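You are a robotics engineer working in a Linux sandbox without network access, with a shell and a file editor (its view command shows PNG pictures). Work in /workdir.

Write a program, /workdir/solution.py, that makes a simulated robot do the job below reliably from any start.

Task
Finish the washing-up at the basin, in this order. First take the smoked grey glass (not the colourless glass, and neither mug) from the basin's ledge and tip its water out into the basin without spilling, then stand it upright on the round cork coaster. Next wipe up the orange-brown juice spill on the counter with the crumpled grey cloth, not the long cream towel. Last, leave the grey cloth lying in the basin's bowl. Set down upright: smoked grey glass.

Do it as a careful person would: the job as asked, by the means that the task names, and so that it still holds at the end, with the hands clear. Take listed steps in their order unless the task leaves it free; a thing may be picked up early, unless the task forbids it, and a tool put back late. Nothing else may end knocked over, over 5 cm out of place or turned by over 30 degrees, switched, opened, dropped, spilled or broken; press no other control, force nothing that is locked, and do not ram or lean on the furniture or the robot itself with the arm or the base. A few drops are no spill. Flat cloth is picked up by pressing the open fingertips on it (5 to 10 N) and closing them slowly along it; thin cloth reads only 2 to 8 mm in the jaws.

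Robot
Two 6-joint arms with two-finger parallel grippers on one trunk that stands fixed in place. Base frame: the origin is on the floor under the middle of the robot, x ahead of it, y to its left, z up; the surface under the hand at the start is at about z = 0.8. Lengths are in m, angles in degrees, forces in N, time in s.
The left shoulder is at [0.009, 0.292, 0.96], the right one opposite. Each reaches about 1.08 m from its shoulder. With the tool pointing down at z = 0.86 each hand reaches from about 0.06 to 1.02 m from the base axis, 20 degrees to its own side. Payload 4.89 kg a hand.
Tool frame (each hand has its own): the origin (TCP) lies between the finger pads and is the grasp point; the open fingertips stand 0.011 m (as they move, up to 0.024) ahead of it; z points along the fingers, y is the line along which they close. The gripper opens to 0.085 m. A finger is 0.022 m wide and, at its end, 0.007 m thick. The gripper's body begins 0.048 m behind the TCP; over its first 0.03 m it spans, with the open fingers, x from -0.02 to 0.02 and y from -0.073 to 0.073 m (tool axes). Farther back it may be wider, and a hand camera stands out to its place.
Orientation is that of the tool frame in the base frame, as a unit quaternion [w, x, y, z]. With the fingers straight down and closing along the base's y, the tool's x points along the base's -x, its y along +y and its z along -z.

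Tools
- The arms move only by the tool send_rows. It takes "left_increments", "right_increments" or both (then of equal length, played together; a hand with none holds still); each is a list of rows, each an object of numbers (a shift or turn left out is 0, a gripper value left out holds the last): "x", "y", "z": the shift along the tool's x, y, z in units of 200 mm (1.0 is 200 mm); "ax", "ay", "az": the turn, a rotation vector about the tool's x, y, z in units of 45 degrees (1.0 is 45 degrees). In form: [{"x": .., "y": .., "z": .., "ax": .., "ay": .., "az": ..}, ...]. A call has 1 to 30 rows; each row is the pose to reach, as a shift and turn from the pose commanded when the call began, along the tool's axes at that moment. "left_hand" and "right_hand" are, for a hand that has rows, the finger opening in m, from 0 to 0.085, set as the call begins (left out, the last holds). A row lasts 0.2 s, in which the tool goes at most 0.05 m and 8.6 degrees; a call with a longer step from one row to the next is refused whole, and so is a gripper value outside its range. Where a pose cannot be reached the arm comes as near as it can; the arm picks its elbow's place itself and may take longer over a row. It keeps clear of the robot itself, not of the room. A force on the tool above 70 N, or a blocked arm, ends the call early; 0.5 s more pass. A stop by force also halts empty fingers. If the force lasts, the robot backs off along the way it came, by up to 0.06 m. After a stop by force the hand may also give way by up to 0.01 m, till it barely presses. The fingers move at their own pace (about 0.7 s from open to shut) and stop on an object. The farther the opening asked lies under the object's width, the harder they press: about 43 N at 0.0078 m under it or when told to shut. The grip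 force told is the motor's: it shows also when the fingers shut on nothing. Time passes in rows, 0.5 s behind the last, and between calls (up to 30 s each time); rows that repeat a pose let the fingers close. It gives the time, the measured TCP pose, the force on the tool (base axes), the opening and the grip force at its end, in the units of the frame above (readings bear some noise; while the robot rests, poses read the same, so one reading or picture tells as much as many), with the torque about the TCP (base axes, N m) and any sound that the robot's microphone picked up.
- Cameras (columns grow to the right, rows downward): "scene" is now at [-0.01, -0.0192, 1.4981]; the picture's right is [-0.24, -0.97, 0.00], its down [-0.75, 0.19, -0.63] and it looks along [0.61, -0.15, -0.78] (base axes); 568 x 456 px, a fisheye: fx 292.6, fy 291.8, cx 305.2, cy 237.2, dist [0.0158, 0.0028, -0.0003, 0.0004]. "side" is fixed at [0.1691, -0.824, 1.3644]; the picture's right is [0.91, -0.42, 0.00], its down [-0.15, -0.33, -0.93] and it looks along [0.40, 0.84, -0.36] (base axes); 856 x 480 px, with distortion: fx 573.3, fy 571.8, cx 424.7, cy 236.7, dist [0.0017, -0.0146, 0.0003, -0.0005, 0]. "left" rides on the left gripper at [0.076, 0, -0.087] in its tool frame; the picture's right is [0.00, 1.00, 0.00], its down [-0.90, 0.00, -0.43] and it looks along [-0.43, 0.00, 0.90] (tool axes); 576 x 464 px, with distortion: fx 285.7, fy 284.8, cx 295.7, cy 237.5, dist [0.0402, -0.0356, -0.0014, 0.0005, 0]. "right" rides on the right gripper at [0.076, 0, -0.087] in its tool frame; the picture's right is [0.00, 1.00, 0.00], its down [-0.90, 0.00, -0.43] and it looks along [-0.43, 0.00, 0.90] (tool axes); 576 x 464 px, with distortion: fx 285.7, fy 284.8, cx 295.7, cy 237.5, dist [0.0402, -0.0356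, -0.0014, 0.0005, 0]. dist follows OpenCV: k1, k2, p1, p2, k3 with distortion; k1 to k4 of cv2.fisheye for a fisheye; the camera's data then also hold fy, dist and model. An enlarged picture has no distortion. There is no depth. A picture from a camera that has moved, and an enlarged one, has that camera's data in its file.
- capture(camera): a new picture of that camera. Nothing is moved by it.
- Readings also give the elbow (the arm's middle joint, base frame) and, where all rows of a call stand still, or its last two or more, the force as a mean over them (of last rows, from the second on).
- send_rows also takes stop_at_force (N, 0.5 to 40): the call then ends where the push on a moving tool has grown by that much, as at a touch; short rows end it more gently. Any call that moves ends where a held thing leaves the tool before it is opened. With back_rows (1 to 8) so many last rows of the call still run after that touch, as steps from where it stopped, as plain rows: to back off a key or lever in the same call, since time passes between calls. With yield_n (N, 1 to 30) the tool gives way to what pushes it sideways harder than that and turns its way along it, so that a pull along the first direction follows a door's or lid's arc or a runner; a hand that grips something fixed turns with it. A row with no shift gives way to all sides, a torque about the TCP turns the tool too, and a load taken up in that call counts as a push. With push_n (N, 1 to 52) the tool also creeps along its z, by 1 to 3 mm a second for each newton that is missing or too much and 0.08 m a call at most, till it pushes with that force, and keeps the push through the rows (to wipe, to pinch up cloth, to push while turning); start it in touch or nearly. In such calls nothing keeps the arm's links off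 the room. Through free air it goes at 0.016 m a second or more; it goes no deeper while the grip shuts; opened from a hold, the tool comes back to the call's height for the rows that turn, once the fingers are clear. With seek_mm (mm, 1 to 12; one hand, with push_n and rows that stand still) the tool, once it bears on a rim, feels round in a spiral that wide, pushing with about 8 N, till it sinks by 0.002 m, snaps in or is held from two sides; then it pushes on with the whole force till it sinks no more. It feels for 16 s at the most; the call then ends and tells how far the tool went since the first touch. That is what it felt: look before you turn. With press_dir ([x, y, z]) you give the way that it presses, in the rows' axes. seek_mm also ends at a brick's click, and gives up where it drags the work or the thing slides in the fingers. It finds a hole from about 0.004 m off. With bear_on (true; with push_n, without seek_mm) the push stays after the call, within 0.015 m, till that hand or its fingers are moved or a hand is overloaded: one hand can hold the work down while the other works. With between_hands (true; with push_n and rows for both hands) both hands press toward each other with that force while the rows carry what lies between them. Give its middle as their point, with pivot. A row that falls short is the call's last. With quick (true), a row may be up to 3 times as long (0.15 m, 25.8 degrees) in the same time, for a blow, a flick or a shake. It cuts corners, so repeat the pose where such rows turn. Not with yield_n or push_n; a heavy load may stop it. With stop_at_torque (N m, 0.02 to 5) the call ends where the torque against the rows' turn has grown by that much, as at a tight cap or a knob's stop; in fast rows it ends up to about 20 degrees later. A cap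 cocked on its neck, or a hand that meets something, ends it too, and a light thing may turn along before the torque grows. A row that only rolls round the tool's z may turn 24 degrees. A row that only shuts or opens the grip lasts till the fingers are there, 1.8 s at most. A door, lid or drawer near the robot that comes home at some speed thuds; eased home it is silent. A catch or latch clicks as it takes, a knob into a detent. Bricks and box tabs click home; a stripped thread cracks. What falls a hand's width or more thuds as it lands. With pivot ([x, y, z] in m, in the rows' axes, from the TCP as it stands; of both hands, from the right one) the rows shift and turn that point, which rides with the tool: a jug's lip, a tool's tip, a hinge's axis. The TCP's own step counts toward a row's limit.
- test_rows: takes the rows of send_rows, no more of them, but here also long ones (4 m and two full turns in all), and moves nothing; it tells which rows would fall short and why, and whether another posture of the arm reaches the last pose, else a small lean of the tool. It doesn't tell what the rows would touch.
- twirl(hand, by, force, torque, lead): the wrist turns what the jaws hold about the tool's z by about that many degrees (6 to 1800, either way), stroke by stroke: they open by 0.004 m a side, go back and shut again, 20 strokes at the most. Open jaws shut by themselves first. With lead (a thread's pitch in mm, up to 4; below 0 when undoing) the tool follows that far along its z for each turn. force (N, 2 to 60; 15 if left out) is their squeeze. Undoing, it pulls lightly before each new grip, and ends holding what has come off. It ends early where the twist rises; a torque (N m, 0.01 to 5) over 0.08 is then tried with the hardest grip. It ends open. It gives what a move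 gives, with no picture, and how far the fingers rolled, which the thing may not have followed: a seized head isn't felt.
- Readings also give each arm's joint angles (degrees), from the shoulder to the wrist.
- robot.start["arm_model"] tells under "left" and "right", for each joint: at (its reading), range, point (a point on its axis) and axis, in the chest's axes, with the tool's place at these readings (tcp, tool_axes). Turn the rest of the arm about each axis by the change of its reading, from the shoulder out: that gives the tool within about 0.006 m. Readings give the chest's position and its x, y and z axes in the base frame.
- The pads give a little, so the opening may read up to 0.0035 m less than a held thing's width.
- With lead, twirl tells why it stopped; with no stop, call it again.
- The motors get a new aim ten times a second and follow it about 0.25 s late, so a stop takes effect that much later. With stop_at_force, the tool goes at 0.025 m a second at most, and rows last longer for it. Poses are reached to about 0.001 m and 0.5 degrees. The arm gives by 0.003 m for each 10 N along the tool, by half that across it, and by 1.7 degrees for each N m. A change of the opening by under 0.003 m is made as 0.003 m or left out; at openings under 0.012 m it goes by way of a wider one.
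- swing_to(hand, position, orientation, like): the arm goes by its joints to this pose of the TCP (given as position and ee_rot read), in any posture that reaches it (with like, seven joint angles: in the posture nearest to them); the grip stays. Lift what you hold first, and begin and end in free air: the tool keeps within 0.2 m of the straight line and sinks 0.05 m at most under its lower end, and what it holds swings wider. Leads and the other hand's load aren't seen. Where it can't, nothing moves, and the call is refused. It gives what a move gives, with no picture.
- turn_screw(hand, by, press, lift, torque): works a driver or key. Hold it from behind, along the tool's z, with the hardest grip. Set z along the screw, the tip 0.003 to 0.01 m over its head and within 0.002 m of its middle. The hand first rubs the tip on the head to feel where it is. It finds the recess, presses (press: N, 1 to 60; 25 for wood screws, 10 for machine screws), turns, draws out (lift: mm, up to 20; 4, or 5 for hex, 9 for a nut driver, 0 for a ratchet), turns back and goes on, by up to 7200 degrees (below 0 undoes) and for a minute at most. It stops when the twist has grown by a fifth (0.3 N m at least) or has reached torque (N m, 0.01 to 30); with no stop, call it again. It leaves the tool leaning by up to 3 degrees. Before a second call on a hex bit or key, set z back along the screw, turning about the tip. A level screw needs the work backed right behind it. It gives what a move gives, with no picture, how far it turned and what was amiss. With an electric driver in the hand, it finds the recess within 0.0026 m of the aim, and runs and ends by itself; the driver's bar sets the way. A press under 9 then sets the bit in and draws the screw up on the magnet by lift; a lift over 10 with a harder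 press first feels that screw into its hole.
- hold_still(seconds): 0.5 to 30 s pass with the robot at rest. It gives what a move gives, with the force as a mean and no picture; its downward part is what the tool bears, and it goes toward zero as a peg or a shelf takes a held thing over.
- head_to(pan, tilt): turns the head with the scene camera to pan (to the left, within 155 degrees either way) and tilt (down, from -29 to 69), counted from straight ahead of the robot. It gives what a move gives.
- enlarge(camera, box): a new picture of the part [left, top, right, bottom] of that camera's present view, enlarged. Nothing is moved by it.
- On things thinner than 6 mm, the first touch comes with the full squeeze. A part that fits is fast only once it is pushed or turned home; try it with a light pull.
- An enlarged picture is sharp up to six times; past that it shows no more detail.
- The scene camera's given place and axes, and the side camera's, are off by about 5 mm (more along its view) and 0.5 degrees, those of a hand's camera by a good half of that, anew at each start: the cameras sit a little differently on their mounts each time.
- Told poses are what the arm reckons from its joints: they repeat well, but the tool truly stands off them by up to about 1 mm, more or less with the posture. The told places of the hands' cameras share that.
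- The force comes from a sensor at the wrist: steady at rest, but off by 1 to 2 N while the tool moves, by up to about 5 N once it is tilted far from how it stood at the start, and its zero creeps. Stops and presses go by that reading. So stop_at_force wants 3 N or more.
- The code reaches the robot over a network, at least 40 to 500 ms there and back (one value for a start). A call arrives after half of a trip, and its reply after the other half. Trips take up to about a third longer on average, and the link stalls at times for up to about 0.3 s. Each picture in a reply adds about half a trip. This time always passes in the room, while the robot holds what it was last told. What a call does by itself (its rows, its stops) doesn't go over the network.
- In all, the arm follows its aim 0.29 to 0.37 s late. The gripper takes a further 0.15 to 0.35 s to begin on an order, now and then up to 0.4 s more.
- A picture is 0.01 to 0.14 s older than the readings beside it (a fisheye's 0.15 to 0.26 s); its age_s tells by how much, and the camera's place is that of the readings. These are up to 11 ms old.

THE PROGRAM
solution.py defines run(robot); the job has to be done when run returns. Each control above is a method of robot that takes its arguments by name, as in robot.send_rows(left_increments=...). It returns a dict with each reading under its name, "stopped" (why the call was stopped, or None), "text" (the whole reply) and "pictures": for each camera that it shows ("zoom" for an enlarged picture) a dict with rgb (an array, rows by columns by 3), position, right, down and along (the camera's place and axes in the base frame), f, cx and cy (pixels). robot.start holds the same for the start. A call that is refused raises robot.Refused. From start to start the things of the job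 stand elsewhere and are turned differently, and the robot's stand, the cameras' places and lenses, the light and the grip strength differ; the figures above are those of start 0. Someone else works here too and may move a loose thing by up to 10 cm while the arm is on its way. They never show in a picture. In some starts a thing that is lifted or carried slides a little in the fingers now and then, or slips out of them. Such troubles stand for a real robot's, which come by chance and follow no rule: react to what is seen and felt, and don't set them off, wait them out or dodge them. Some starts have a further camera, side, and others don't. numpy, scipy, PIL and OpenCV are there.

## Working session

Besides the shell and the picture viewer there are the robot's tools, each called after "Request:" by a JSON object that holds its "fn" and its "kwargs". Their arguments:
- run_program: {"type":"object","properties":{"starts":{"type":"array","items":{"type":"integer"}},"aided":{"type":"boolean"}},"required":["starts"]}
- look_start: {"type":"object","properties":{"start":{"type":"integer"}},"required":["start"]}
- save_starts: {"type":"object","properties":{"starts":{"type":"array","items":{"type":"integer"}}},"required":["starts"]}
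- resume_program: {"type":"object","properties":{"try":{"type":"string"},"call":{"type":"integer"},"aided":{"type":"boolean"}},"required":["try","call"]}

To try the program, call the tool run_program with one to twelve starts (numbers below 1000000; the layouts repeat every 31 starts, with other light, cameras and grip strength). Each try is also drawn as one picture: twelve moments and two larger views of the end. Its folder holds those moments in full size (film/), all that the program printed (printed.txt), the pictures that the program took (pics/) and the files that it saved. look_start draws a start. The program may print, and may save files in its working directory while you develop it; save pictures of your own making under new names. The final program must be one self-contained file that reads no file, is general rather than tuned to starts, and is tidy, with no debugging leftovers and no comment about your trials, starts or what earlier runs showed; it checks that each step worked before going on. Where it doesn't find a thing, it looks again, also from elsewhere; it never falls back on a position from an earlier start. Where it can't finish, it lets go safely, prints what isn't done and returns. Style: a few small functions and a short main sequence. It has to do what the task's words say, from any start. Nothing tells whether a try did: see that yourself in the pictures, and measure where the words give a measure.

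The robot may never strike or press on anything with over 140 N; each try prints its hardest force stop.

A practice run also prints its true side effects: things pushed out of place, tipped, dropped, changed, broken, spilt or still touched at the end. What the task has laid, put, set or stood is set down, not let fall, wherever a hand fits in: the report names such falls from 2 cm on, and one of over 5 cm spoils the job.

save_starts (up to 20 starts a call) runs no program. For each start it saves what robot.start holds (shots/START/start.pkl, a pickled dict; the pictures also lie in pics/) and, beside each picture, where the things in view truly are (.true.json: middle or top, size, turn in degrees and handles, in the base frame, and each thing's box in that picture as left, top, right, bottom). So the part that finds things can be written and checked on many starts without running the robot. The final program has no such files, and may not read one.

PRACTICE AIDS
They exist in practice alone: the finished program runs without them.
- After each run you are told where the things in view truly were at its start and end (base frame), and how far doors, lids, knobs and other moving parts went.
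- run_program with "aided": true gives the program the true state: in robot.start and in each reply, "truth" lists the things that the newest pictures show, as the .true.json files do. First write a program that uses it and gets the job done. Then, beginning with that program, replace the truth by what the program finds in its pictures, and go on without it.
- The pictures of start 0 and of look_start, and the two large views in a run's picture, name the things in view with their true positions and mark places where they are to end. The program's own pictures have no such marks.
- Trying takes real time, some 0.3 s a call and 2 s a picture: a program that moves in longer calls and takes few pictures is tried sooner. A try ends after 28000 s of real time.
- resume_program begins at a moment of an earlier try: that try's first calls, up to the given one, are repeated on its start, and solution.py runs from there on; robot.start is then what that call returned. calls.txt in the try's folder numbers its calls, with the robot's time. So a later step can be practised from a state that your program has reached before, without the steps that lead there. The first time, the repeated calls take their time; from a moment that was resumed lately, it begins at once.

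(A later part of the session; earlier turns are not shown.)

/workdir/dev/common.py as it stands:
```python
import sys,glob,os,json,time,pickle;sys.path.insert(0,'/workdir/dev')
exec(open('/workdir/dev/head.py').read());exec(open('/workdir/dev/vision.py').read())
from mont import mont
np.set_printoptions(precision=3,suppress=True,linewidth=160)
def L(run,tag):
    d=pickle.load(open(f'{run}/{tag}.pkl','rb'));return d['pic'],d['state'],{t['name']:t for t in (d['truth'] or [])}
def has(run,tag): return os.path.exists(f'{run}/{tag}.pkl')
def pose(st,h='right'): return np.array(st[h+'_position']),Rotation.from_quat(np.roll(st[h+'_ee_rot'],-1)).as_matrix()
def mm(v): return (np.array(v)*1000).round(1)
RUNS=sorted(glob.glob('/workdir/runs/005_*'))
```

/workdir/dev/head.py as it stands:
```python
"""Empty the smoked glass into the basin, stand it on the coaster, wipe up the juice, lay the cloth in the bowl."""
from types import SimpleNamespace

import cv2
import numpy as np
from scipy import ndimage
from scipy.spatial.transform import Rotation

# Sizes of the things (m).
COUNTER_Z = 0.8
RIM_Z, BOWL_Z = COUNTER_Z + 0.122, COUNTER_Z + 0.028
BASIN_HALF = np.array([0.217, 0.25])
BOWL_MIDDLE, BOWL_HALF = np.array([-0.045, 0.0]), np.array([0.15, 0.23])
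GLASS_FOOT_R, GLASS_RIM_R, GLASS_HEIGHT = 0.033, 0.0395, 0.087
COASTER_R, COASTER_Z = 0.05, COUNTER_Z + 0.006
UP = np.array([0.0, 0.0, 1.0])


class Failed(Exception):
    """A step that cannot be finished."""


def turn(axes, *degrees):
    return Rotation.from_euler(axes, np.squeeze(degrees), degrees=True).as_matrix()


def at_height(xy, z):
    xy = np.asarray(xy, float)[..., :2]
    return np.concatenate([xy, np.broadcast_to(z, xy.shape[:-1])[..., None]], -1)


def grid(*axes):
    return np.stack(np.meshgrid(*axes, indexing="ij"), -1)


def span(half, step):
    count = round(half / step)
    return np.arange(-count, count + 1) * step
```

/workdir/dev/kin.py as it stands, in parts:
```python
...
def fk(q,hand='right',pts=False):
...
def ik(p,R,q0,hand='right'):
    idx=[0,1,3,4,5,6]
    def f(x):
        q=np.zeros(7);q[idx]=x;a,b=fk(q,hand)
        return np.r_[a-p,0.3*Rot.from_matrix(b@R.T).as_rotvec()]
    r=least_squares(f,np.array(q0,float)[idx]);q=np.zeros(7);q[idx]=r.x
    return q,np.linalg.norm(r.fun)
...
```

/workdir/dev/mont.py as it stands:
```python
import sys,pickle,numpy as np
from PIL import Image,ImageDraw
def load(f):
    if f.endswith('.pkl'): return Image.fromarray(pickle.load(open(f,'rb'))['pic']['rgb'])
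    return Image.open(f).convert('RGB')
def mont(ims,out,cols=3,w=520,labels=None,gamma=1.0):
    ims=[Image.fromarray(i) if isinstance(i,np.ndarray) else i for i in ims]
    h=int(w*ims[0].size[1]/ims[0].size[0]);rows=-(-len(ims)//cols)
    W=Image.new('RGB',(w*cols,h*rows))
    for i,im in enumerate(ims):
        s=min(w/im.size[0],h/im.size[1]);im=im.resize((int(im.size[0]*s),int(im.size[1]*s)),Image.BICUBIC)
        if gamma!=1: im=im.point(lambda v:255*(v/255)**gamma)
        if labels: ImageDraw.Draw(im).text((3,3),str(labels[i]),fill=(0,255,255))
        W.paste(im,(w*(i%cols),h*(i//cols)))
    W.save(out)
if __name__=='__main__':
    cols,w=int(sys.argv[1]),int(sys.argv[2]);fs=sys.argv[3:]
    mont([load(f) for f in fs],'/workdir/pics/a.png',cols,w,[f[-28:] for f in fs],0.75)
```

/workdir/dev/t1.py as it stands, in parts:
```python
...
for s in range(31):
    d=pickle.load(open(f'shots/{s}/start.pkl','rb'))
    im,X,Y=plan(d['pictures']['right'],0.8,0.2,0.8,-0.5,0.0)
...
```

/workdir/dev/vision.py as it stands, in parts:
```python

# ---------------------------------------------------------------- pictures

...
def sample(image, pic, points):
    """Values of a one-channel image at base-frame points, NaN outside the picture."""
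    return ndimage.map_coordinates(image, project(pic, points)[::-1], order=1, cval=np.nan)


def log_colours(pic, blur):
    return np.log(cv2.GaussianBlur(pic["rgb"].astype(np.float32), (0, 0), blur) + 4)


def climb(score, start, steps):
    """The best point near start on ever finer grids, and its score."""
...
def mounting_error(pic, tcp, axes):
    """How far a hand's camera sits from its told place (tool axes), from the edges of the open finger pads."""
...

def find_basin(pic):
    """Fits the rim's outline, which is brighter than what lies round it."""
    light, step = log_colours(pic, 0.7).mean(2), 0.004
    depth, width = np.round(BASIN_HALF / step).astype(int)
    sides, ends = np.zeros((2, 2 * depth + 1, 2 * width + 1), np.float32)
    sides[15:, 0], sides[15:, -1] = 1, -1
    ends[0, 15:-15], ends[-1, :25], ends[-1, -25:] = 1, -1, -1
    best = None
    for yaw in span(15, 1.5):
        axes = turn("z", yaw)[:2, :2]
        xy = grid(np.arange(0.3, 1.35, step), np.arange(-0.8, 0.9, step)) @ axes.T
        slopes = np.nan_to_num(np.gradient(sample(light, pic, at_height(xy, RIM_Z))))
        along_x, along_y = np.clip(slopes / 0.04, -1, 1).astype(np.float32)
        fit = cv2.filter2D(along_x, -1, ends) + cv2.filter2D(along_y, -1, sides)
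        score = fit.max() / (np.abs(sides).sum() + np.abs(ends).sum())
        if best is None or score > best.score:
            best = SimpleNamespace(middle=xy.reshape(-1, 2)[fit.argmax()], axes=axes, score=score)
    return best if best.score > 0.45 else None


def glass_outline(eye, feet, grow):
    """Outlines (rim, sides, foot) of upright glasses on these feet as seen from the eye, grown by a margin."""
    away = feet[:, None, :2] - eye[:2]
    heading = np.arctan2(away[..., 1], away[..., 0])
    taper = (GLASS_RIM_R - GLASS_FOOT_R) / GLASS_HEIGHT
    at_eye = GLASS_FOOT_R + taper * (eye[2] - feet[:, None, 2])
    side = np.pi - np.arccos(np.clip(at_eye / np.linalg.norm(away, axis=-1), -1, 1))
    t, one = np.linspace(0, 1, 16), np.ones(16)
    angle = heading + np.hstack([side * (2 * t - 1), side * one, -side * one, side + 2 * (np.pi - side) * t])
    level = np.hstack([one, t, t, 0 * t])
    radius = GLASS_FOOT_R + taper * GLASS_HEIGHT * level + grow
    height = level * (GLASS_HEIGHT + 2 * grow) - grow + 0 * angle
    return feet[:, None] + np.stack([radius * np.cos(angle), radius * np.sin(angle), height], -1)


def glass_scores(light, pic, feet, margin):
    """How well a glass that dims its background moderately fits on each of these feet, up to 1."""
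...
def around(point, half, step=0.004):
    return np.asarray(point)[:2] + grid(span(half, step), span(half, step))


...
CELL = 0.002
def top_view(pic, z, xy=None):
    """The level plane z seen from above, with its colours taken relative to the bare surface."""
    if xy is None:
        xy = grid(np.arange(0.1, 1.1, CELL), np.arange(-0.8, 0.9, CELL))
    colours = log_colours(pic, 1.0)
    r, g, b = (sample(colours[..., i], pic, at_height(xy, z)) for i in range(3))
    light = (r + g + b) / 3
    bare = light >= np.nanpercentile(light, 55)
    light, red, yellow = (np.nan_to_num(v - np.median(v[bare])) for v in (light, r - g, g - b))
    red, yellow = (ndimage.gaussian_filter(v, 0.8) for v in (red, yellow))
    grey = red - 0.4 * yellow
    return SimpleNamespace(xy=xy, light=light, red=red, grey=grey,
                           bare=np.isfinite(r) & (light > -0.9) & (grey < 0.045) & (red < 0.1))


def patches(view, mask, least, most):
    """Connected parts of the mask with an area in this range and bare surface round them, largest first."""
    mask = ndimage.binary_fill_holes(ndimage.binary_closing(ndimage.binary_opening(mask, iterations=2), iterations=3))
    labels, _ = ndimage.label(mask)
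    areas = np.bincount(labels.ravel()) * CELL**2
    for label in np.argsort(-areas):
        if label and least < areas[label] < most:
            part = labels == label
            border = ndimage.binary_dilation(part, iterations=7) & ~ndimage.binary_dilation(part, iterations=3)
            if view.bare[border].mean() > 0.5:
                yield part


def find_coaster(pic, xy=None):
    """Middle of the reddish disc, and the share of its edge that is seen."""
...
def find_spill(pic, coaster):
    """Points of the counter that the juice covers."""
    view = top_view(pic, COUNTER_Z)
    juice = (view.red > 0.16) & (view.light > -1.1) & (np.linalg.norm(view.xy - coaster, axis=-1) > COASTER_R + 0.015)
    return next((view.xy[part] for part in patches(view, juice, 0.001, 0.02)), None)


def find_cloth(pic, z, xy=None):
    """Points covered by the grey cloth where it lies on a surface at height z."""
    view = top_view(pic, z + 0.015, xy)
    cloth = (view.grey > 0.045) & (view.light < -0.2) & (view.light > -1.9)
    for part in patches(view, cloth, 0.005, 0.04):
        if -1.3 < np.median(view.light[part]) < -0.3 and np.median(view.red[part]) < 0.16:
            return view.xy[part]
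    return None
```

```bash
cd /workdir; cat > dev/t9.py <<'E'
from common import *
import itertools
data=[]
for r in RUNS:
    if not has(r,'r1'):continue
    pic,st,_=L(r,'r1');e,s=mounting_error(pic,*pose(st))
    for tag in('r1','r2','r3','r9'):
        if has(r,tag):
            pic,st,T=L(r,tag);p,R=pose(st);pic['position']=pic['position']+R@e
            data.append((r,tag,pic,R,np.array(T['smoked glass']['centre'])-UP*0.044))
for sat,inset,absw,zw in [(0.15,0,0,0),(0.15,0,1,0),(0.15,0,1,1),(0.15,0.001,1,0),(0.25,0.001,1,0),(0.15,0.001,1,1),(0.15,0.001,0,1)]:
    E={}
    for r,tag,pic,R,G in data:
        light=log_colours(pic,0.8).mean(2)
        feet=at_height(around(G,0.04).reshape(-1,2),G[2]);foot=feet[glass_scores(light,pic,feet,0.004).argmax()]
        def score(feet,step):
            feet=feet*[1,1,zw]+UP*G[2]*(1-zw)
            m=max(step,0.0008)
            gi=np.r_[np.zeros(48),np.full(16,-inset)]
            i,o=(sample(light,pic,glass_outline(pic['position'],feet,g+gi)) for g in(-m,m))
            d=np.nan_to_num(o-i)
            if absw: d[:,16:48]=np.abs(d[:,16:48])
            return np.tanh(d/sat).mean(1)
        f,s=climb(score,foot,(0.002,0.0007))
        if not zw:f[2]=G[2]
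        E.setdefault(tag,[]).append(np.r_[mm(R.T@(f-G)),s])
    print(sat,inset,absw,zw)
    for t,v in E.items(): v=np.array(v);print('  ',t,v.mean(0).round(1)[:3],v.std(0).round(1)[:3],np.abs(v).max(0)[:3],v[:,3].min().round(2))
E
python3 dev/t9.py
```

```text
0.15 0 0 0
   r1 [1.3 0.5 5.9] [0.8 1.6 3.8] [ 3.  3. 14.] 0.41
   r2 [ 0.5 -0.1  6. ] [0.4 1.4 3.8] [ 1.2  3.  13.6] 0.38
   r3 [0.5 0.4 5.9] [0.3 1.5 3.8] [ 1.   2.6 11.4] 0.39
   r9 [0.3 0.2 3.3] [0.3 1.7 3.5] [0.8 2.4 9.5] 0.27
0.15 0 1 0
   r1 [ 0.7 -1.3  3.2] [0.3 1.4 1.4] [1.2 3.8 5.5] 0.56
   r2 [ 0.4 -1.4  4.6] [0.3 1.4 2.9] [ 1.2  3.  13. ] 0.47
   r3 [ 0.3 -0.3  3.2] [0.2 1.9 2.7] [ 1.   3.1 11.4] 0.55
   r9 [0.2 0.4 3. ] [0.4 1.7 4.3] [ 0.9  2.5 11. ] 0.38
0.15 0 1 1
   r1 [ 1.5 -1.1  0.7] [1.1 1.2 2.7] [3.8 3.8 3.8] 0.57
   r2 [ 1.4 -1.   1.5] [1.2 1.5 5.3] [ 2.7  3.1 16.7] 0.51
   r3 [ 1.4 -0.4 -0.5] [0.9 1.1 1.3] [3.1 2.7 2.5] 0.57
   r9 [ 1.2 -0.6  0.1] [1.2 1.8 7. ] [ 2.8  4.1 15.2] 0.4
0.15 0.001 1 0
   r1 [ 0.3 -1.2  1.3] [0.4 1.5 2. ] [1.  3.8 4.8] 0.56
   r2 [ 0.2 -1.1  1.9] [0.3 1.5 3.5] [ 1.1  3.2 11.6] 0.53
   r3 [ 0.1 -0.5  1. ] [0.2 1.2 2.3] [0.6 2.7 6.8] 0.54
   r9 [ 0.1 -0.2  1.9] [0.3 1.4 3.3] [0.6 2.3 7.7] 0.42
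0.25 0.001 1 0
   r1 [ 0.2 -1.2  1.1] [0.5 1.5 2.1] [1.  3.8 4.8] 0.4
   r2 [ 0.2 -1.3  2.5] [0.3 1.7 3.2] [ 1.1  4.4 11.6] 0.36
   r3 [ 0.  -0.6  0.3] [0.1 1.1 1.3] [0.4 2.7 3.9] 0.43
   r9 [ 0.2 -0.2  1.9] [0.3 1.4 3.3] [0.7 2.3 7.7] 0.3
0.15 0.001 1 1
   r1 [ 1.5 -0.7  0.3] [1.2 1.3 6.3] [ 3.8  3.6 14.3] 0.47
   r2 [ 1.5 -0.7  0.4] [1.2 1.4 5.5] [ 3.7  3.  13.2] 0.54
   r3 [ 1.4 -0.6 -0.7] [1.1 1.3 3.6] [ 2.6  2.5 10.4] 0.62
   r9 [ 1.2 -0.4  0.5] [1.  1.4 4.2] [3.3 2.7 9.4] 0.45
0.15 0.001 0 1
   r1 [0.7 1.2 7.5] [ 1.6  1.4 10. ] [ 4.   2.8 17.3] 0.42
   r2 [0.4 0.5 7.4] [1.1 1.3 6.9] [ 2.5  2.5 14.9] 0.47
   r3 [0.6 1.1 4. ] [1.2 1.5 6.8] [ 2.5  3.3 11.4] 0.47
   r9 [ 0.7 -0.4  0.3] [1.1 1.5 6. ] [ 1.7  2.7 10.6] 0.37
```

```bash
cd /workdir; cat > dev/t10.py <<'E'
from common import *
for r in RUNS:
    o=[r[-7:]];_,_,T=L(r,'s0');C=np.array(T['coaster']['centre'][:2]);K=np.array(T['cleaning cloth']['centre'][:2]);t=time.time()
    for tag in('s0','l0','l1','l2','r9'):
        if has(r,tag):
            c,s=find_coaster(L(r,tag)[0]);o+=[tag,mm(c-C).round(),round(s,2)]
    print(*o);o=['    ']
    for tag in('s0','d0','d1','s1','d2','d3'):
        if has(r,tag):
            pic=L(r,tag)[0];k=find_cloth(pic,0.8);o+=[tag,None if k is None else (mm(k.mean(0)-K).round().tolist(),round(len(k)*.04))]
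            if tag in('s0','d1'):
                k=find_spill(pic,C);o+=['sp',None if k is None else (mm(k.mean(0)-K).round().tolist(),round(len(k)*.04))]
    print(*o,round(time.time()-t,1))
E
python3 dev/t10.py
```

```text
_start1 s0 [-2.  2.] 0.98 l0 [-3. -2.] 0.99 l1 [-4. -2.] 0.98
     s0 ([-17.0, 12.0], 138) sp ([-214.0, 84.0], 39) d0 ([-50.0, -7.0], 58) 1.7
start11 s0 [  2. -10.] 0.95 l0 [ 4. -1.] 0.99 l1 [ 4. -2.] 0.78 l2 [ 4. -2.] 0.88 r9 [-4. -2.] 0.91
     s0 ([-7.0, -8.0], 178) sp ([-213.0, 73.0], 39) d0 None d1 None sp ([-215.0, 83.0], 41) s1 ([-245.0, 1055.0], 242) d2 None d3 None 3.0
start13 s0 [-2. 12.] 0.92 l0 [5. 6.] 0.99 l1 [4. 6.] 0.76 l2 [4. 6.] 0.86 r9 [-0.  2.] 0.93
     s0 ([-11.0, 22.0], 143) sp ([-215.0, 97.0], 39) d0 ([-11.0, -5.0], 125) d1 ([-6.0, -4.0], 176) sp ([-211.0, 80.0], 29) s1 ([-10.0, 25.0], 137) d2 None d3 None 3.1
start14 s0 [10.  0.] 0.95 l0 [ 1. -8.] 0.99 l1 [  9. -35.] 0.73 l2 [ 1. -9.] 0.9 r9 [-3. -1.] 0.9
     s0 ([8.0, -13.0], 201) sp ([-205.0, 72.0], 42) d0 None d1 ([-21.0, 5.0], 103) sp ([-211.0, 80.0], 39) s1 ([10.0, -12.0], 199) d2 None d3 None 3.9
start16 s0 [ 0. 10.] 0.8 l0 [2. 2.] 0.99 l1 [2. 2.] 0.94
     s0 ([-11.0, 12.0], 181) sp ([-218.0, 90.0], 40) d0 ([-8.0, 4.0], 182) 2.1
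start18 s0 [12.  0.] 0.96 l0 [-2.  3.] 0.99 l1 [-2.  4.] 0.78 l2 [-2.  4.] 0.88 r9 [-4. -0.] 0.92
     s0 ([9.0, 2.0], 183) sp ([-203.0, 82.0], 40) d0 None d1 ([-7.0, 1.0], 142) sp ([-214.0, 79.0], 41) s1 ([7.0, -1.0], 175) d2 None d3 None 3.8
start26 s0 [3. 0.] 0.89 l0 [-0.  1.] 0.99
     s0 ([-339.0, -388.0], 346) sp ([-211.0, 84.0], 39) d0 None 1.5
start27 s0 [1. 7.] 0.95 l0 [4. 4.] 0.99 l1 [5. 4.] 0.76 l2 [5. 4.] 0.9 r9 [-1. -3.] 0.91
     s0 ([5.0, 11.0], 182) sp ([-206.0, 87.0], 41) d0 ([-1.0, 2.0], 185) d1 ([-1.0, 0.0], 196) sp ([-213.0, 84.0], 42) s1 ([5.0, 9.0], 180) d2 ([-28.0, -10.0], 90) d3 ([48.0, 8.0], 58) 3.0
_start4 s0 [10. -4.] 0.93 l0 [-2. -2.] 0.99 l1 [-2. -3.] 0.68 l2 [-2. -2.] 0.91 r9 [-2. -4.] 0.91
     s0 ([9.0, 0.0], 176) sp ([-200.0, 78.0], 39) d0 ([-2.0, -3.0], 167) d1 ([-0.0, -3.0], 181) sp ([-209.0, 80.0], 36) s1 ([8.0, 2.0], 153) d2 None d3 None 3.2
_start5 s0 [-5.  7.] 0.96 l0 [-2.  1.] 0.99 l1 [-1.  1.] 0.75 l2 [-1.  1.] 0.93 r9 [-1. -5.] 0.91
     s0 ([-18.0, 16.0], 166) sp ([-221.0, 94.0], 38) d0 ([-35.0, -1.0], 62) d1 ([-9.0, 7.0], 136) sp ([-213.0, 87.0], 41) s1 ([-242.0, 1055.0], 186) d2 None d3 None 3.1
_start7 s0 [8. 3.] 0.96 l0 [ 0. -2.] 0.99 l1 [ 0. -3.] 0.75 l2 [ 0. -3.] 0.9 r9 [-2.  1.] 0.91
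     s0 ([0.0, 9.0], 201) sp ([-208.0, 88.0], 40) d0 ([-20.0, 6.0], 85) d1 ([-20.0, 8.0], 108) sp ([-208.0, 82.0], 37) s1 ([0.0, 9.0], 197) d2 None d3 None 2.9
_start9 s0 [-5.  0.] 0.83 l0 [ 1. -5.] 0.99 l1 [ 1. -3.] 0.88
     s0 ([-15.0, 12.0], 154) sp ([-217.0, 87.0], 39) d0 None 1.4
```

```bash
cd /workdir; cat > dev/t11.py <<'E'
from common import *
ims=[]
for i,tag in [(1,'d1'),(1,'s1'),(3,'d2'),(2,'d2'),(9,'d2'),(6,'s0')]:
    pic,st,T=L(RUNS[i],tag);K=np.array(T['cleaning cloth']['centre'])
    v=top_view(pic,0.815);m=(np.abs(v.xy-K[:2])<0.2).all(-1);sl=ndimage.find_objects(m.astype(int))[0]
    f=lambda v:cv2.cvtColor(np.clip(v[sl][::-1,::-1],0,255).astype(np.uint8),cv2.COLOR_GRAY2RGB)
    ims.append([f(200+v.light*150),f(128+v.red*1200),f(128+v.grey*1200)])
    inn=np.linalg.norm(v.xy-K[:2],axis=-1)<0.04
    print(RUNS[i][-7:],tag,[np.percentile(x[inn],[10,50,90]).round(3) for x in(v.light,v.red,v.grey)],np.percentile(pic['rgb'],[5,50,95]))
mont([r[j] for j in range(3) for r in ims],'pics/a.png',6,250)
E
python3 dev/t11.py
```

```text
start11 d1 [array([-1.574, -0.57 , -0.346]), array([0.008, 0.03 , 0.075]), array([0.024, 0.045, 0.056])] [  4.  50. 133.]
start11 s1 [array([-0.703, -0.541, -0.404]), array([0.02 , 0.03 , 0.043]), array([0.045, 0.052, 0.058])] [  1.  59. 172.]
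start14 d2 [array([-0.921, -0.362, -0.18 ]), array([0.006, 0.021, 0.045]), array([0.024, 0.043, 0.057])] [  6.  67. 146.]
start13 d2 [array([-0.919, -0.346, -0.158]), array([-0.001,  0.021,  0.05 ]), array([0.025, 0.046, 0.056])] [  9.  84. 183.]
_start5 d2 [array([-0.891, -0.322, -0.148]), array([-0.003,  0.018,  0.041]), array([0.027, 0.046, 0.056])] [ 14. 102. 209.]
start26 s0 [array([-0.707, -0.535, -0.407]), array([0.019, 0.027, 0.039]), array([0.046, 0.055, 0.068])] [  0.  57. 167.]
```

View /workdir/pics/a.png

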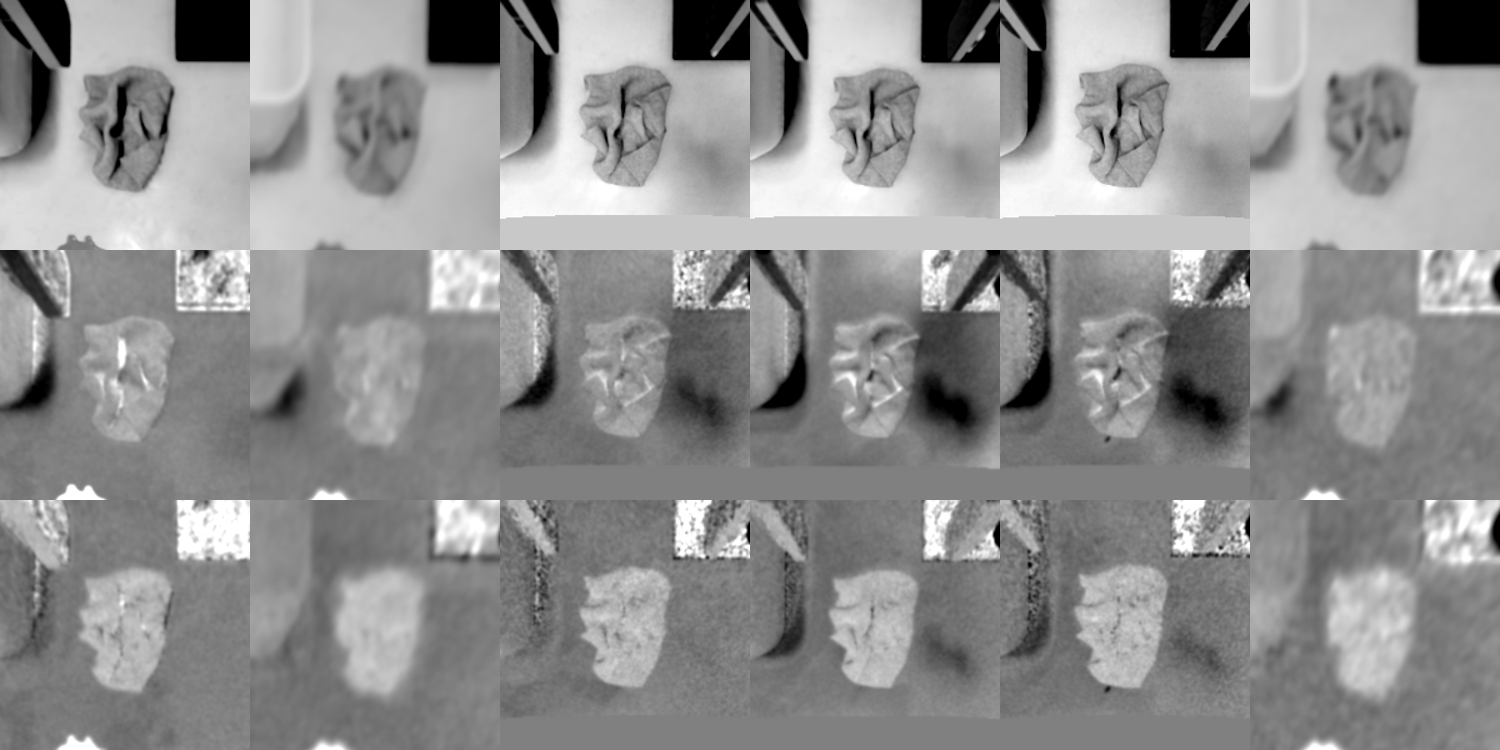

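```bash
cd /workdir; python3 - <<'E'
s=open('dev/vision.py').read()
s=s.replace("(grey < 0.045) & (red < 0.1))","(np.abs(grey) < 0.035) & (red < 0.1))").replace("(light > -0.9) & (np.abs(grey) < 0.035)","(light > -0.7) & (grey < 0.024)")
s=s.replace("cloth = (view.grey > 0.045) & (view.light < -0.2) & (view.light > -1.9)","cloth = (view.grey > 0.024) & (view.light < -0.05) & (view.light > -1.5)")
s=s.replace("if -1.3 < np.median(view.light[part]) < -0.3 and","if -1.1 < np.median(view.light[part]) < -0.2 and")
open('dev/vision.py','w').write(s)
E
cat > dev/t10.py <<'E'
from common import *
def rep(pic,K):
    k=find_cloth(pic,0.8);return None if k is None else (*mm(k.mean(0)-K).astype(int).tolist(),round(len(k)*.04))
for r in RUNS:
    _,_,T=L(r,'s0');K=np.array(T['cleaning cloth']['centre'][:2])
    print(r[-7:],*[rep(L(r,tag)[0],K) for tag in('s0','d0','d1','s1','d2','d3') if has(r,tag)])
for s in range(31):
    d=pickle.load(open(f'shots/{s}/start.pkl','rb'));T={t['name']:t for f in glob.glob(f'shots/{s}/pics/*true.json') for t in json.load(open(f))['things']}
    K=np.array(T['cleaning cloth']['centre'][:2]);pic=d['pictures']['scene'];c,sc=find_coaster(pic);sp=find_spill(pic,c);b=find_basin(pic)
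    print(s,rep(pic,K),rep(d['pictures']['right'],K),mm(c-T['coaster']['centre'][:2]).round(),round(sc,2),None if sp is None else round(len(sp)*.04),b and (mm(b.middle-T['basin']['centre'][:2]).round(),round(float(b.score),2)))
E
python3 dev/t10.py
```

```text
_start1 (-501, 724, 276) (-5, -1, 205)
start11 (-502, 695, 307) (-2, -2, 208) (-2, -2, 213) (-5, -8, 218) (0, -2, 211) (3, -1, 192)
start13 (-9, 19, 204) (-2, -6, 203) (-3, -5, 206) (-7, 21, 198) (0, -1, 195) (4, 1, 143)
start14 (-493, 737, 397) (-1, -6, 201) (0, -4, 208) (10, -12, 244) (2, -3, 204) (4, -5, 187)
start16 (-9, 11, 222) (-7, 3, 214)
start18 (-498, 665, 295) (-1, -2, 211) (39, 24, 285) (7, -1, 222) (1, -4, 211) (4, -3, 184)
start26 (-545, 771, 348) (-4, -3, 209)
start27 (-495, 698, 371) (0, 0, 220) (46, 33, 301) (220, 906, 234) (0, -1, 215) (3, -2, 204)
_start4 (-493, 756, 327) (0, -4, 207) (1, -3, 213) (11, -1, 214) (2, -1, 202) (4, 1, 157)
_start5 (-499, 726, 340) (2, 3, 215) (2, 3, 219) (-18, 16, 206) (3, 1, 211) (5, 5, 186)
_start7 (-496, 766, 326) (3, -2, 210) (2, -2, 213) (-508, 779, 356) (3, -1, 207) (4, -2, 171)
_start9 (-520, 664, 257) (-6, 2, 200)
0 (4, -1, 222) (0, 0, 209) [1. 3.] 0.91 41 (array([5., 2.]), 0.7)
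1 (-9, 6, 210) (-9, 0, 217) [-4.  1.] 0.95 40 (array([-11.,   6.]), 0.9)
2 (-1, 4, 229) (-5, -1, 210) [5. 7.] 0.97 41 (array([5., 6.]), 0.86)
3 (-6, 10, 228) (-3, -2, 212) [-7.  7.] 0.93 41 (array([-11.,  10.]), 0.71)
4 (10, -1, 217) (2, -2, 216) [10. -4.] 0.95 40 (array([5., 0.]), 0.84)
5 (-23, 17, 202) (3, 3, 227) [-7.  5.] 0.95 38 (array([-27.,   5.]), 0.65)
6 (-11, 10, 216) (-4, 0, 212) [-6.  5.] 0.97 40 (array([-11.,   6.]), 0.93)
7 (-5, 9, 231) (2, -1, 215) [4. 3.] 0.96 40 (array([-4.,  2.]), 0.97)
8 (-215, 1064, 242) (0, 0, 223) [ 5. 10.] 0.89 40 (array([1., 8.]), 0.85)
9 (-3, 403, 286) (-9, 5, 207) [-7.  3.] 0.95 40 (array([-13.,   7.]), 0.81)
10 (6, 5, 229) (-9, -2, 213) [3. 2.] 0.95 40 (array([-3.,  6.]), 0.92)
11 (-6, -8, 227) (-4, -3, 217) [  0. -10.] 0.95 39 (array([ -7., -16.]), 0.8)
12 (3, -12, 226) (-5, 0, 200) [ 2. -4.] 0.9 42 (array([502., 225.]), 0.6)
13 (326, 508, 395) (-9, -4, 210) [-8. 14.] 0.92 39 (array([-19.,  14.]), 0.8)
14 (-505, 596, 319) (-3, -3, 206) [9. 3.] 0.93 42 (array([5., 6.]), 0.59)
15 (-5, -1, 219) (-6, 0, 222) [ 0. -4.] 0.86 40 (array([-11.,  -2.]), 0.83)
16 (-8, 11, 214) (-10, 5, 218) [-3. 11.] 0.94 40 (array([-7., 10.]), 0.96)
17 (-355, 987, 359) (0, -1, 225) [-5.  3.] 0.92 39 (array([-14.,  -1.]), 0.84)
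18 (-544, 835, 317) (0, -3, 219) [10. -4.] 0.95 40 (array([10., -6.]), 0.9)
19 (-3, -3, 217) (-12, 3, 203) [ 4. -9.] 0.93 40 (array([-7., -6.]), 0.88)
20 (-15, 25, 206) (-5, 2, 221) [-6. 12.] 0.92 38 (array([-18.,  17.]), 0.84)
21 (2, 13, 223) (-1, -1, 218) [-3.  7.] 0.89 39 (array([-7., 12.]), 0.93)
22 (0, 6, 224) (3, 2, 218) [7. 6.] 0.93 39 (array([1., 4.]), 0.92)
23 (-4, -5, 229) (319, 604, 276) [0. 0.] 0.96 41 (array([ 1., -6.]), 0.56)
24 (-8, 5, 213) (-6, 0, 217) [ 0. -2.] 0.93 39 (array([-11.,  -3.]), 0.89)
25 (-206, 1041, 243) (-3, 0, 206) [ 1. -5.] 0.95 40 (array([-11.,  -2.]), 0.87)
26 (2, 393, 340) (-4, -5, 212) [2. 2.] 0.9 40 (array([-2.,  1.]), 0.77)
27 (2, 6, 226) (-2, -1, 222) [-1.  6.] 0.96 41 (array([1., 8.]), 0.79)
28 (-17, 10, 219) (-6, 0, 212) [-16.   9.] 0.91 41 (array([-23.,  10.]), 0.87)
29 (-265, 1055, 355) (-6, 1, 206) [ -1. -10.] 0.97 41 (array([ -7., -12.]), 0.93)
30 (2, 9, 227) (-6, 0, 205) [1. 6.] 0.95 41 (array([ 1., 12.]), 0.7)
```

```bash
cd /workdir; python3 - <<'E'
s=open('dev/vision.py').read()
a=s.index('def find_basin');b=s.index('def glass_outline')
s=s[:a]+'''def find_basin(pic):
    """Fits the outline of the rim, which is brighter than what lies round it."""
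    light, step = log_colours(pic, 0.7).mean(2), 0.004
    depth, width = np.round(BASIN_HALF / step).astype(int)
    front, back, right, left = edges = np.zeros((4, 2 * depth + 1, 2 * width + 1), np.float32)
    front[0, 15:-15] = back[-1, :15] = back[-1, -15:] = right[15:, 0] = left[15:, -1] = 1
    best = None
    for yaw in span(15, 1.5):
        axes = turn("z", yaw)[:2, :2]
        xy = grid(np.arange(0.3, 1.35, step), np.arange(-0.8, 0.9, step)) @ axes.T
        plane = np.nan_to_num(sample(light, pic, at_height(xy, RIM_Z)))
        along_x, along_y = np.clip(np.array(np.gradient(plane)) / 0.04, -1, 1)
        fit = sum(cv2.filter2D(cv2.dilate(slope, None), -1, edge)
                  for slope, edge in zip((along_x, -along_x, along_y, -along_y), edges)) / edges.sum()
        bright = ndimage.uniform_filter(1.0 * (plane > np.percentile(plane, 90) - 0.6), (2 * depth, 2 * width))
        fit = ndimage.gaussian_filter(fit, 1) * (bright > 0.7)
        if best is None or fit.max() > best.score:
            best = SimpleNamespace(middle=xy.reshape(-1, 2)[fit.argmax()], axes=axes, score=fit.max())
    return best if best.score > 0.6 else None


'''+s[b:]
s=s.replace('''                yield part
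''','''                yield part
''')
open('dev/vision.py','w').write(s)
E
cat > dev/t12.py <<'E'
from common import *
items=[]
for r in RUNS:
    _,_,T=L(r,'s0')
    items+=[(r[-7:]+tag,L(r,tag)[0],T) for tag in('s0','d0','d1','s1','d2') if has(r,tag)]
for s in range(31):
    d=pickle.load(open(f'shots/{s}/start.pkl','rb'));T={t['name']:t for f in glob.glob(f'shots/{s}/pics/*true.json') for t in json.load(open(f))['things']}
    items+=[(f'{s}s0',d['pictures']['scene'],T),(f'{s}r',d['pictures']['right'],T)]
good=[];bad=[];B=[]
for n,pic,T in items:
    if n.endswith('s0'):
        b=find_basin(pic);B.append([*mm(b.middle-T['basin']['centre'][:2]),np.degrees(b.axes[1,0]),b.score] if b else [999]*4)
    view=top_view(pic,0.815);cloth = (view.grey > 0.024) & (view.light < -0.05) & (view.light > -1.5)
    for part in patches(view,cloth,0.005,0.04):
        border = ndimage.binary_dilation(part, iterations=7) & ~ndimage.binary_dilation(part, iterations=3)
        P=view.xy[part];ev=np.sqrt(np.linalg.eigvalsh(np.cov(P.T)))
        f=[len(P)*.04,view.bare[border].mean(),np.median(view.light[part]),np.median(view.light[part])-np.median(view.light[border]),np.median(view.grey[part]),np.median(view.red[part]),ev[1]/ev[0],len(P)*CELL**2/(4*np.pi*ev.prod())]
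        (good if np.linalg.norm(P.mean(0)-T['cleaning cloth']['centre'][:2])<0.08 else bad).append(f+list(P.mean(0)))
print(len(items),len(good));print(np.percentile(good,[0,5,50,95,100],axis=0));bad=np.array(bad);bad=bad[(bad[:,5]<0.16)];print(len(bad));print(bad[np.argsort(-bad[:,1])][:14])
print(np.percentile(B,[0,5,50,95,100],axis=0))
E
python3 dev/t12.py
```

```text
110 110
[[195.4     0.576  -0.642  -0.464   0.04    0.01    1.454   0.58    0.662  -0.333]
 [202.154   0.91   -0.576  -0.427   0.042   0.02    1.485   0.958   0.671  -0.285]
 [216.06    1.     -0.491  -0.364   0.049   0.031   1.516   0.967   0.683  -0.233]
 [235.224   1.     -0.364  -0.313   0.054   0.042   1.554   0.975   0.712  -0.174]
 [300.64    1.     -0.318  -0.292   0.058   0.046   2.948   0.979   0.732  -0.148]]
152
[[103.4     1.     -0.484  -0.409   0.099   0.149   1.148   0.963   0.361   0.364]
 [133.16    0.997  -0.246  -0.024   0.03    0.007   5.504   0.818   0.946   0.544]
 [ 56.      0.995  -0.206   0.008   0.031   0.008   3.173   0.863   0.916   0.57 ]
 [135.76    0.994  -0.256  -0.074   0.032   0.052   1.512   0.944   1.017   0.324]
 [ 95.2     0.992  -0.536  -0.446   0.104   0.159   1.122   0.98    0.416   0.368]
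 [146.72    0.984  -0.195  -0.039   0.027   0.067   1.858   0.655   0.992   0.34 ]
 [ 88.28    0.978  -0.171  -0.06    0.028  -0.      4.914   0.835   0.946   0.539]
 [ 95.48    0.944  -0.154  -0.001   0.029   0.049   1.56    0.494   1.043   0.408]
 [313.2     0.942  -0.183  -0.013   0.028   0.054   2.542   0.791   1.03    0.262]
 [132.48    0.931  -0.136  -0.034   0.031   0.043   1.322   0.914   1.04    0.422]
 [ 78.52    0.931  -0.745  -0.629   0.037  -0.01    9.042   0.844   0.199   0.64 ]
 [ 55.32    0.93   -0.545  -0.585   0.042   0.027   1.259   0.986   0.87    0.107]
 [233.92    0.928  -0.229  -0.067   0.03    0.008   1.87    0.594   0.905   0.724]
 [103.88    0.926  -0.221   0.005   0.033   0.025   9.514   0.829   0.122  -0.652]]
[[-26.7   -15.4    -1.5     0.713]
 [-19.     -9.6    -1.5     0.844]
 [ -7.      4.3     0.      0.921]
 [  8.74   13.8     0.      0.966]
 [  9.1    17.3     1.5     0.981]]
```

```bash
cd /workdir; ls dev runs; cat dev/vision.py | sed -n 30,175p
```

```text
dev:
common.py
e1.py
e2.py
e3.py
head.py
kin.py
lib0.py
mont.py
t1.py
t10.py
t11.py
t12.py
t2.py
t3.py
t4.py
t5.py
t6.py
t7.py
t8.py
t9.py
vis0.py
vision.py

runs:
003_start0
004_start0
005_start1
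005_start11
005_start13
005_start14
005_start16
005_start18
005_start26
005_start27
005_start4
005_start5
005_start7
005_start9
def log_colours(pic, blur):
    return np.log(cv2.GaussianBlur(pic["rgb"].astype(np.float32), (0, 0), blur) + 4)


def climb(score, start, steps):
    """The best point near start on ever finer grids, and its score."""
    for step in steps:
        points = start + grid(*[span(5 * step, step)] * 3).reshape(-1, 3)
        scores = score(points, step)
        start = points[scores.argmax()]
    return start, scores.max()


def mounting_error(pic, tcp, axes):
    """How far a hand's camera sits from its told place (tool axes), from the edges of the open finger pads."""
    light = log_colours(pic, 0.7).mean(2)
    edges = [((-0.011, 0.0428, -0.016), (-0.011, 0.0428, 0.008), (0.5, 1, 0)),
             ((-0.008, 0.0428, 0.011), (0.008, 0.0428, 0.011), (0, 1, 0)),
             ((0.011, 0.0432, 0.011), (0.011, 0.0492, 0.011), (1, 0, -1)),
             ((0.011, 0.0442, -0.025), (0.011, 0.0442, 0.009), (0, 1, 0)),
             ((0.011, 0.0502, -0.025), (0.011, 0.0502, 0.009), (0, 1, 0)),
             ((0.011, 0.0447, -0.0265), (0.011, 0.0497, -0.0265), (1, 0, 0))]
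    pads = np.array([[np.linspace(a, b, 8), np.tile(across, (8, 1))] for a, b, across in edges])
    points, across = np.concatenate([*pads, *(pads * [1, -1, 1])], axis=1)

    def score(errors, step):
        one, other = (sample(light, pic, tcp + (points + way * step * across - errors[:, None]) @ axes.T)
                      for way in (-0.8, 0.8))
        return np.tanh(np.abs(one - other) / 0.4).mean(1)

    return climb(score, np.zeros(3), (0.0012, 0.0006, 0.0003))


# ---------------------------------------------------------------- finding the basin and the glass

def on_basin(basin, local):
    """Base-frame x, y of points given in the basin's own axes (x toward its ledge)."""
    return basin.middle + np.asarray(local) @ basin.axes.T


def find_basin(pic):
    """Fits the outline of the rim, which is brighter than what lies round it."""
    light, step = log_colours(pic, 0.7).mean(2), 0.004
    depth, width = np.round(BASIN_HALF / step).astype(int)
    front, back, right, left = edges = np.zeros((4, 2 * depth + 1, 2 * width + 1), np.float32)
    front[0, 15:-15] = back[-1, :15] = back[-1, -15:] = right[15:, 0] = left[15:, -1] = 1
    best = None
    for yaw in span(15, 1.5):
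        axes = turn("z", yaw)[:2, :2]
        xy = grid(np.arange(0.3, 1.35, step), np.arange(-0.8, 0.9, step)) @ axes.T
        plane = np.nan_to_num(sample(light, pic, at_height(xy, RIM_Z)))
        along_x, along_y = np.clip(np.array(np.gradient(plane)) / 0.04, -1, 1)
        fit = sum(cv2.filter2D(cv2.dilate(slope, None), -1, edge)
                  for slope, edge in zip((along_x, -along_x, along_y, -along_y), edges)) / edges.sum()
        bright = ndimage.uniform_filter(1.0 * (plane > np.percentile(plane, 90) - 0.6), (2 * depth, 2 * width))
        fit = ndimage.gaussian_filter(fit, 1) * (bright > 0.7)
        if best is None or fit.max() > best.score:
            best = SimpleNamespace(middle=xy.reshape(-1, 2)[fit.argmax()], axes=axes, score=fit.max())
    return best if best.score > 0.6 else None


def glass_outline(eye, feet, grow):
    """Outlines (rim, sides, foot) of upright glasses on these feet as seen from the eye, grown by a margin."""
    away = feet[:, None, :2] - eye[:2]
    heading = np.arctan2(away[..., 1], away[..., 0])
    taper = (GLASS_RIM_R - GLASS_FOOT_R) / GLASS_HEIGHT
    at_eye = GLASS_FOOT_R + taper * (eye[2] - feet[:, None, 2])
    side = np.pi - np.arccos(np.clip(at_eye / np.linalg.norm(away, axis=-1), -1, 1))
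    t, one = np.linspace(0, 1, 16), np.ones(16)
    angle = heading + np.hstack([side * (2 * t - 1), side * one, -side * one, side + 2 * (np.pi - side) * t])
    level = np.hstack([one, t, t, 0 * t])
    radius = GLASS_FOOT_R + taper * GLASS_HEIGHT * level + grow
    height = level * (GLASS_HEIGHT + 2 * grow) - grow + 0 * angle
    return feet[:, None] + np.stack([radius * np.cos(angle), radius * np.sin(angle), height], -1)


def glass_scores(light, pic, feet, margin):
    """How well a glass that dims its background moderately fits on each of these feet, up to 1."""
    inner, outer = (sample(light, pic, glass_outline(pic["position"], feet, g)) for g in (-margin, margin))
    score = np.clip(np.nan_to_num(outer - inner) / 0.15, -0.5, 1).mean(1)
    mouth, foot = (sample(light, pic, feet + UP * z) for z in (GLASS_HEIGHT, 0.0))
    see_through = (np.median(outer[:, :16], 1) - mouth < 0.7) & (np.median(outer[:, -16:], 1) - foot < 1.0)
    return score * see_through


def find_glass(pic, places, z):
    """Foot of the smoked glass, searched near these x, y places on a surface at height z."""
    feet, light = at_height(places.reshape(-1, 2), z), log_colours(pic, 1.0).mean(2)
    foot = feet[glass_scores(light, pic, feet, 0.004).argmax()]
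    for step, margin in ((0.002, 0.002), (0.0007, 0.0012)):
        feet = foot + grid(span(5 * step, step), span(5 * step, step), span(4 * step, step)).reshape(-1, 3)
        scores = glass_scores(light, pic, feet, margin)
        foot = feet[scores.argmax()]
    return foot, scores.max()


def around(point, half, step=0.004):
    return np.asarray(point)[:2] + grid(span(half, step), span(half, step))


# ---------------------------------------------------------------- finding things that lie flat

CELL = 0.002


def top_view(pic, z, xy=None):
    """The level plane z seen from above, with its colours taken relative to the bare surface."""
    if xy is None:
        xy = grid(np.arange(0.1, 1.1, CELL), np.arange(-0.8, 0.9, CELL))
    colours = log_colours(pic, 1.0)
    r, g, b = (sample(colours[..., i], pic, at_height(xy, z)) for i in range(3))
    light = (r + g + b) / 3
    bare = light >= np.nanpercentile(light, 55)
    light, red, yellow = (np.nan_to_num(v - np.median(v[bare])) for v in (light, r - g, g - b))
    red, yellow = (ndimage.gaussian_filter(v, 0.8) for v in (red, yellow))
    grey = red - 0.4 * yellow
    return SimpleNamespace(xy=xy, light=light, red=red, grey=grey,
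                           bare=np.isfinite(r) & (light > -0.7) & (grey < 0.024) & (red < 0.1))


def patches(view, mask, least, most):
    """Connected parts of the mask with an area in this range and bare surface round them, largest first."""
    mask = ndimage.binary_fill_holes(ndimage.binary_closing(ndimage.binary_opening(mask, iterations=2), iterations=3))
    labels, _ = ndimage.label(mask)
    areas = np.bincount(labels.ravel()) * CELL**2
    for label in np.argsort(-areas):
        if label and least < areas[label] < most:
            part = labels == label
            border = ndimage.binary_dilation(part, iterations=7) & ~ndimage.binary_dilation(part, iterations=3)
            if view.bare[border].mean() > 0.5:
                yield part


def find_coaster(pic, xy=None):
    """Middle of the reddish disc, and the share of its edge that is seen."""
    view = top_view(pic, COASTER_Z, xy)
    red, fit = np.where(view.light > -1.3, view.red, np.nan), 0
    angles = np.linspace(0, 2 * np.pi, 60, endpoint=False)
    for way in np.c_[np.cos(angles), np.sin(angles)]:
        inner, outer = (np.roll(red, np.round(-way * r / CELL).astype(int), (0, 1))
                        for r in (COASTER_R - 0.004, COASTER_R + 0.004))
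        fit = fit + np.clip(np.nan_to_num(inner - outer) / 0.14, 0, 1) / len(angles)
    fit = ndimage.gaussian_filter(fit, 0.7)
    return view.xy[fit > 0.97 * fit.max()].mean(0), fit.max()
```

```bash
cd /workdir; cat > dev/t13.py <<'E'
from kin import *
np.set_printoptions(precision=3,suppress=True,linewidth=150)
def ypr(R):
    z=R[:,2];return round(np.degrees(np.arctan2(z[1],z[0]))),round(np.degrees(-np.arcsin(z[2])))
Q=[[0,0,0,82,82,90,0],[0,0,0,88,40,20,0],[0,0,0,92,10,-25,0],[0,0,0,97,-10,-70,-6]]
for q in Q:
    p,R=fk(q);print(q,p,ypr(R),np.roll(Rot.from_matrix(R).as_quat(),1))
for a,b in list(zip(Q,Q[1:]))+[(Q[1],Q[3])]:
    P=np.array([fk(np.array(a)+(np.array(b)-np.array(a))*t)[0] for t in np.linspace(0,1,30)]);u=P[-1]-P[0];u/=np.linalg.norm(u)
    d=P-P[0];print('dev',np.linalg.norm(d-np.outer(d@u,u),axis=1).max().round(3),'sink',(min(P[0,2],P[-1,2])-P[:,2].min()).round(3))
DOWN=np.diag([-1.,1,-1])
def down(yaw,lean): return Rot.from_euler('ZY',[yaw,-lean],degrees=True).as_matrix()@DOWN
print('left',ik(np.array([0.47,0.3,1.34]),down(0,-15),[20,-10,0,77,65,90,20],'left'))
for p,y,l in [((0.786,0.12,0.86),35,20),((0.786,0.12,1.1),35,20),((0.836,0.12,1.1),35,20),((0.836,0.02,1.1),30,20),((0.786,0.12,1.1),0,20),((0.786,0.12,1.1),0,25),((0.836,0.12,1.1),0,25),((0.786,0.28,0.86),0,25),((0.735,-0.28,1.1),0,0),((0.83,-0.28,1.1),0,0),((0.42,-0.3,0.83),0,0),((0.3,-0.3,0.83),0,0)]:
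    print(p,y,l,ik(np.array(p),down(y,l),[10,30,0,70,100,90,0]))
E
cd dev; python3 t13.py
```

```text
/workdir/dev/t13.py:4: RuntimeWarning: invalid value encountered in arcsin
  z=R[:,2];return round(np.degrees(np.arctan2(z[1],z[0]))),round(np.degrees(-np.arcsin(z[2])))
Traceback (most recent call last):
  File "/workdir/dev/t13.py", line 7, in <module>
    p,R=fk(q);print(q,p,ypr(R),np.roll(Rot.from_matrix(R).as_quat(),1))
                        ~~~^^^
  File "/workdir/dev/t13.py", line 4, in ypr
    z=R[:,2];return round(np.degrees(np.arctan2(z[1],z[0]))),round(np.degrees(-np.arcsin(z[2])))
                                                             ~~~~~^^^^^^^^^^^^^^^^^^^^^^^^^^^^^^
ValueError: cannot convert float NaN to integer
```

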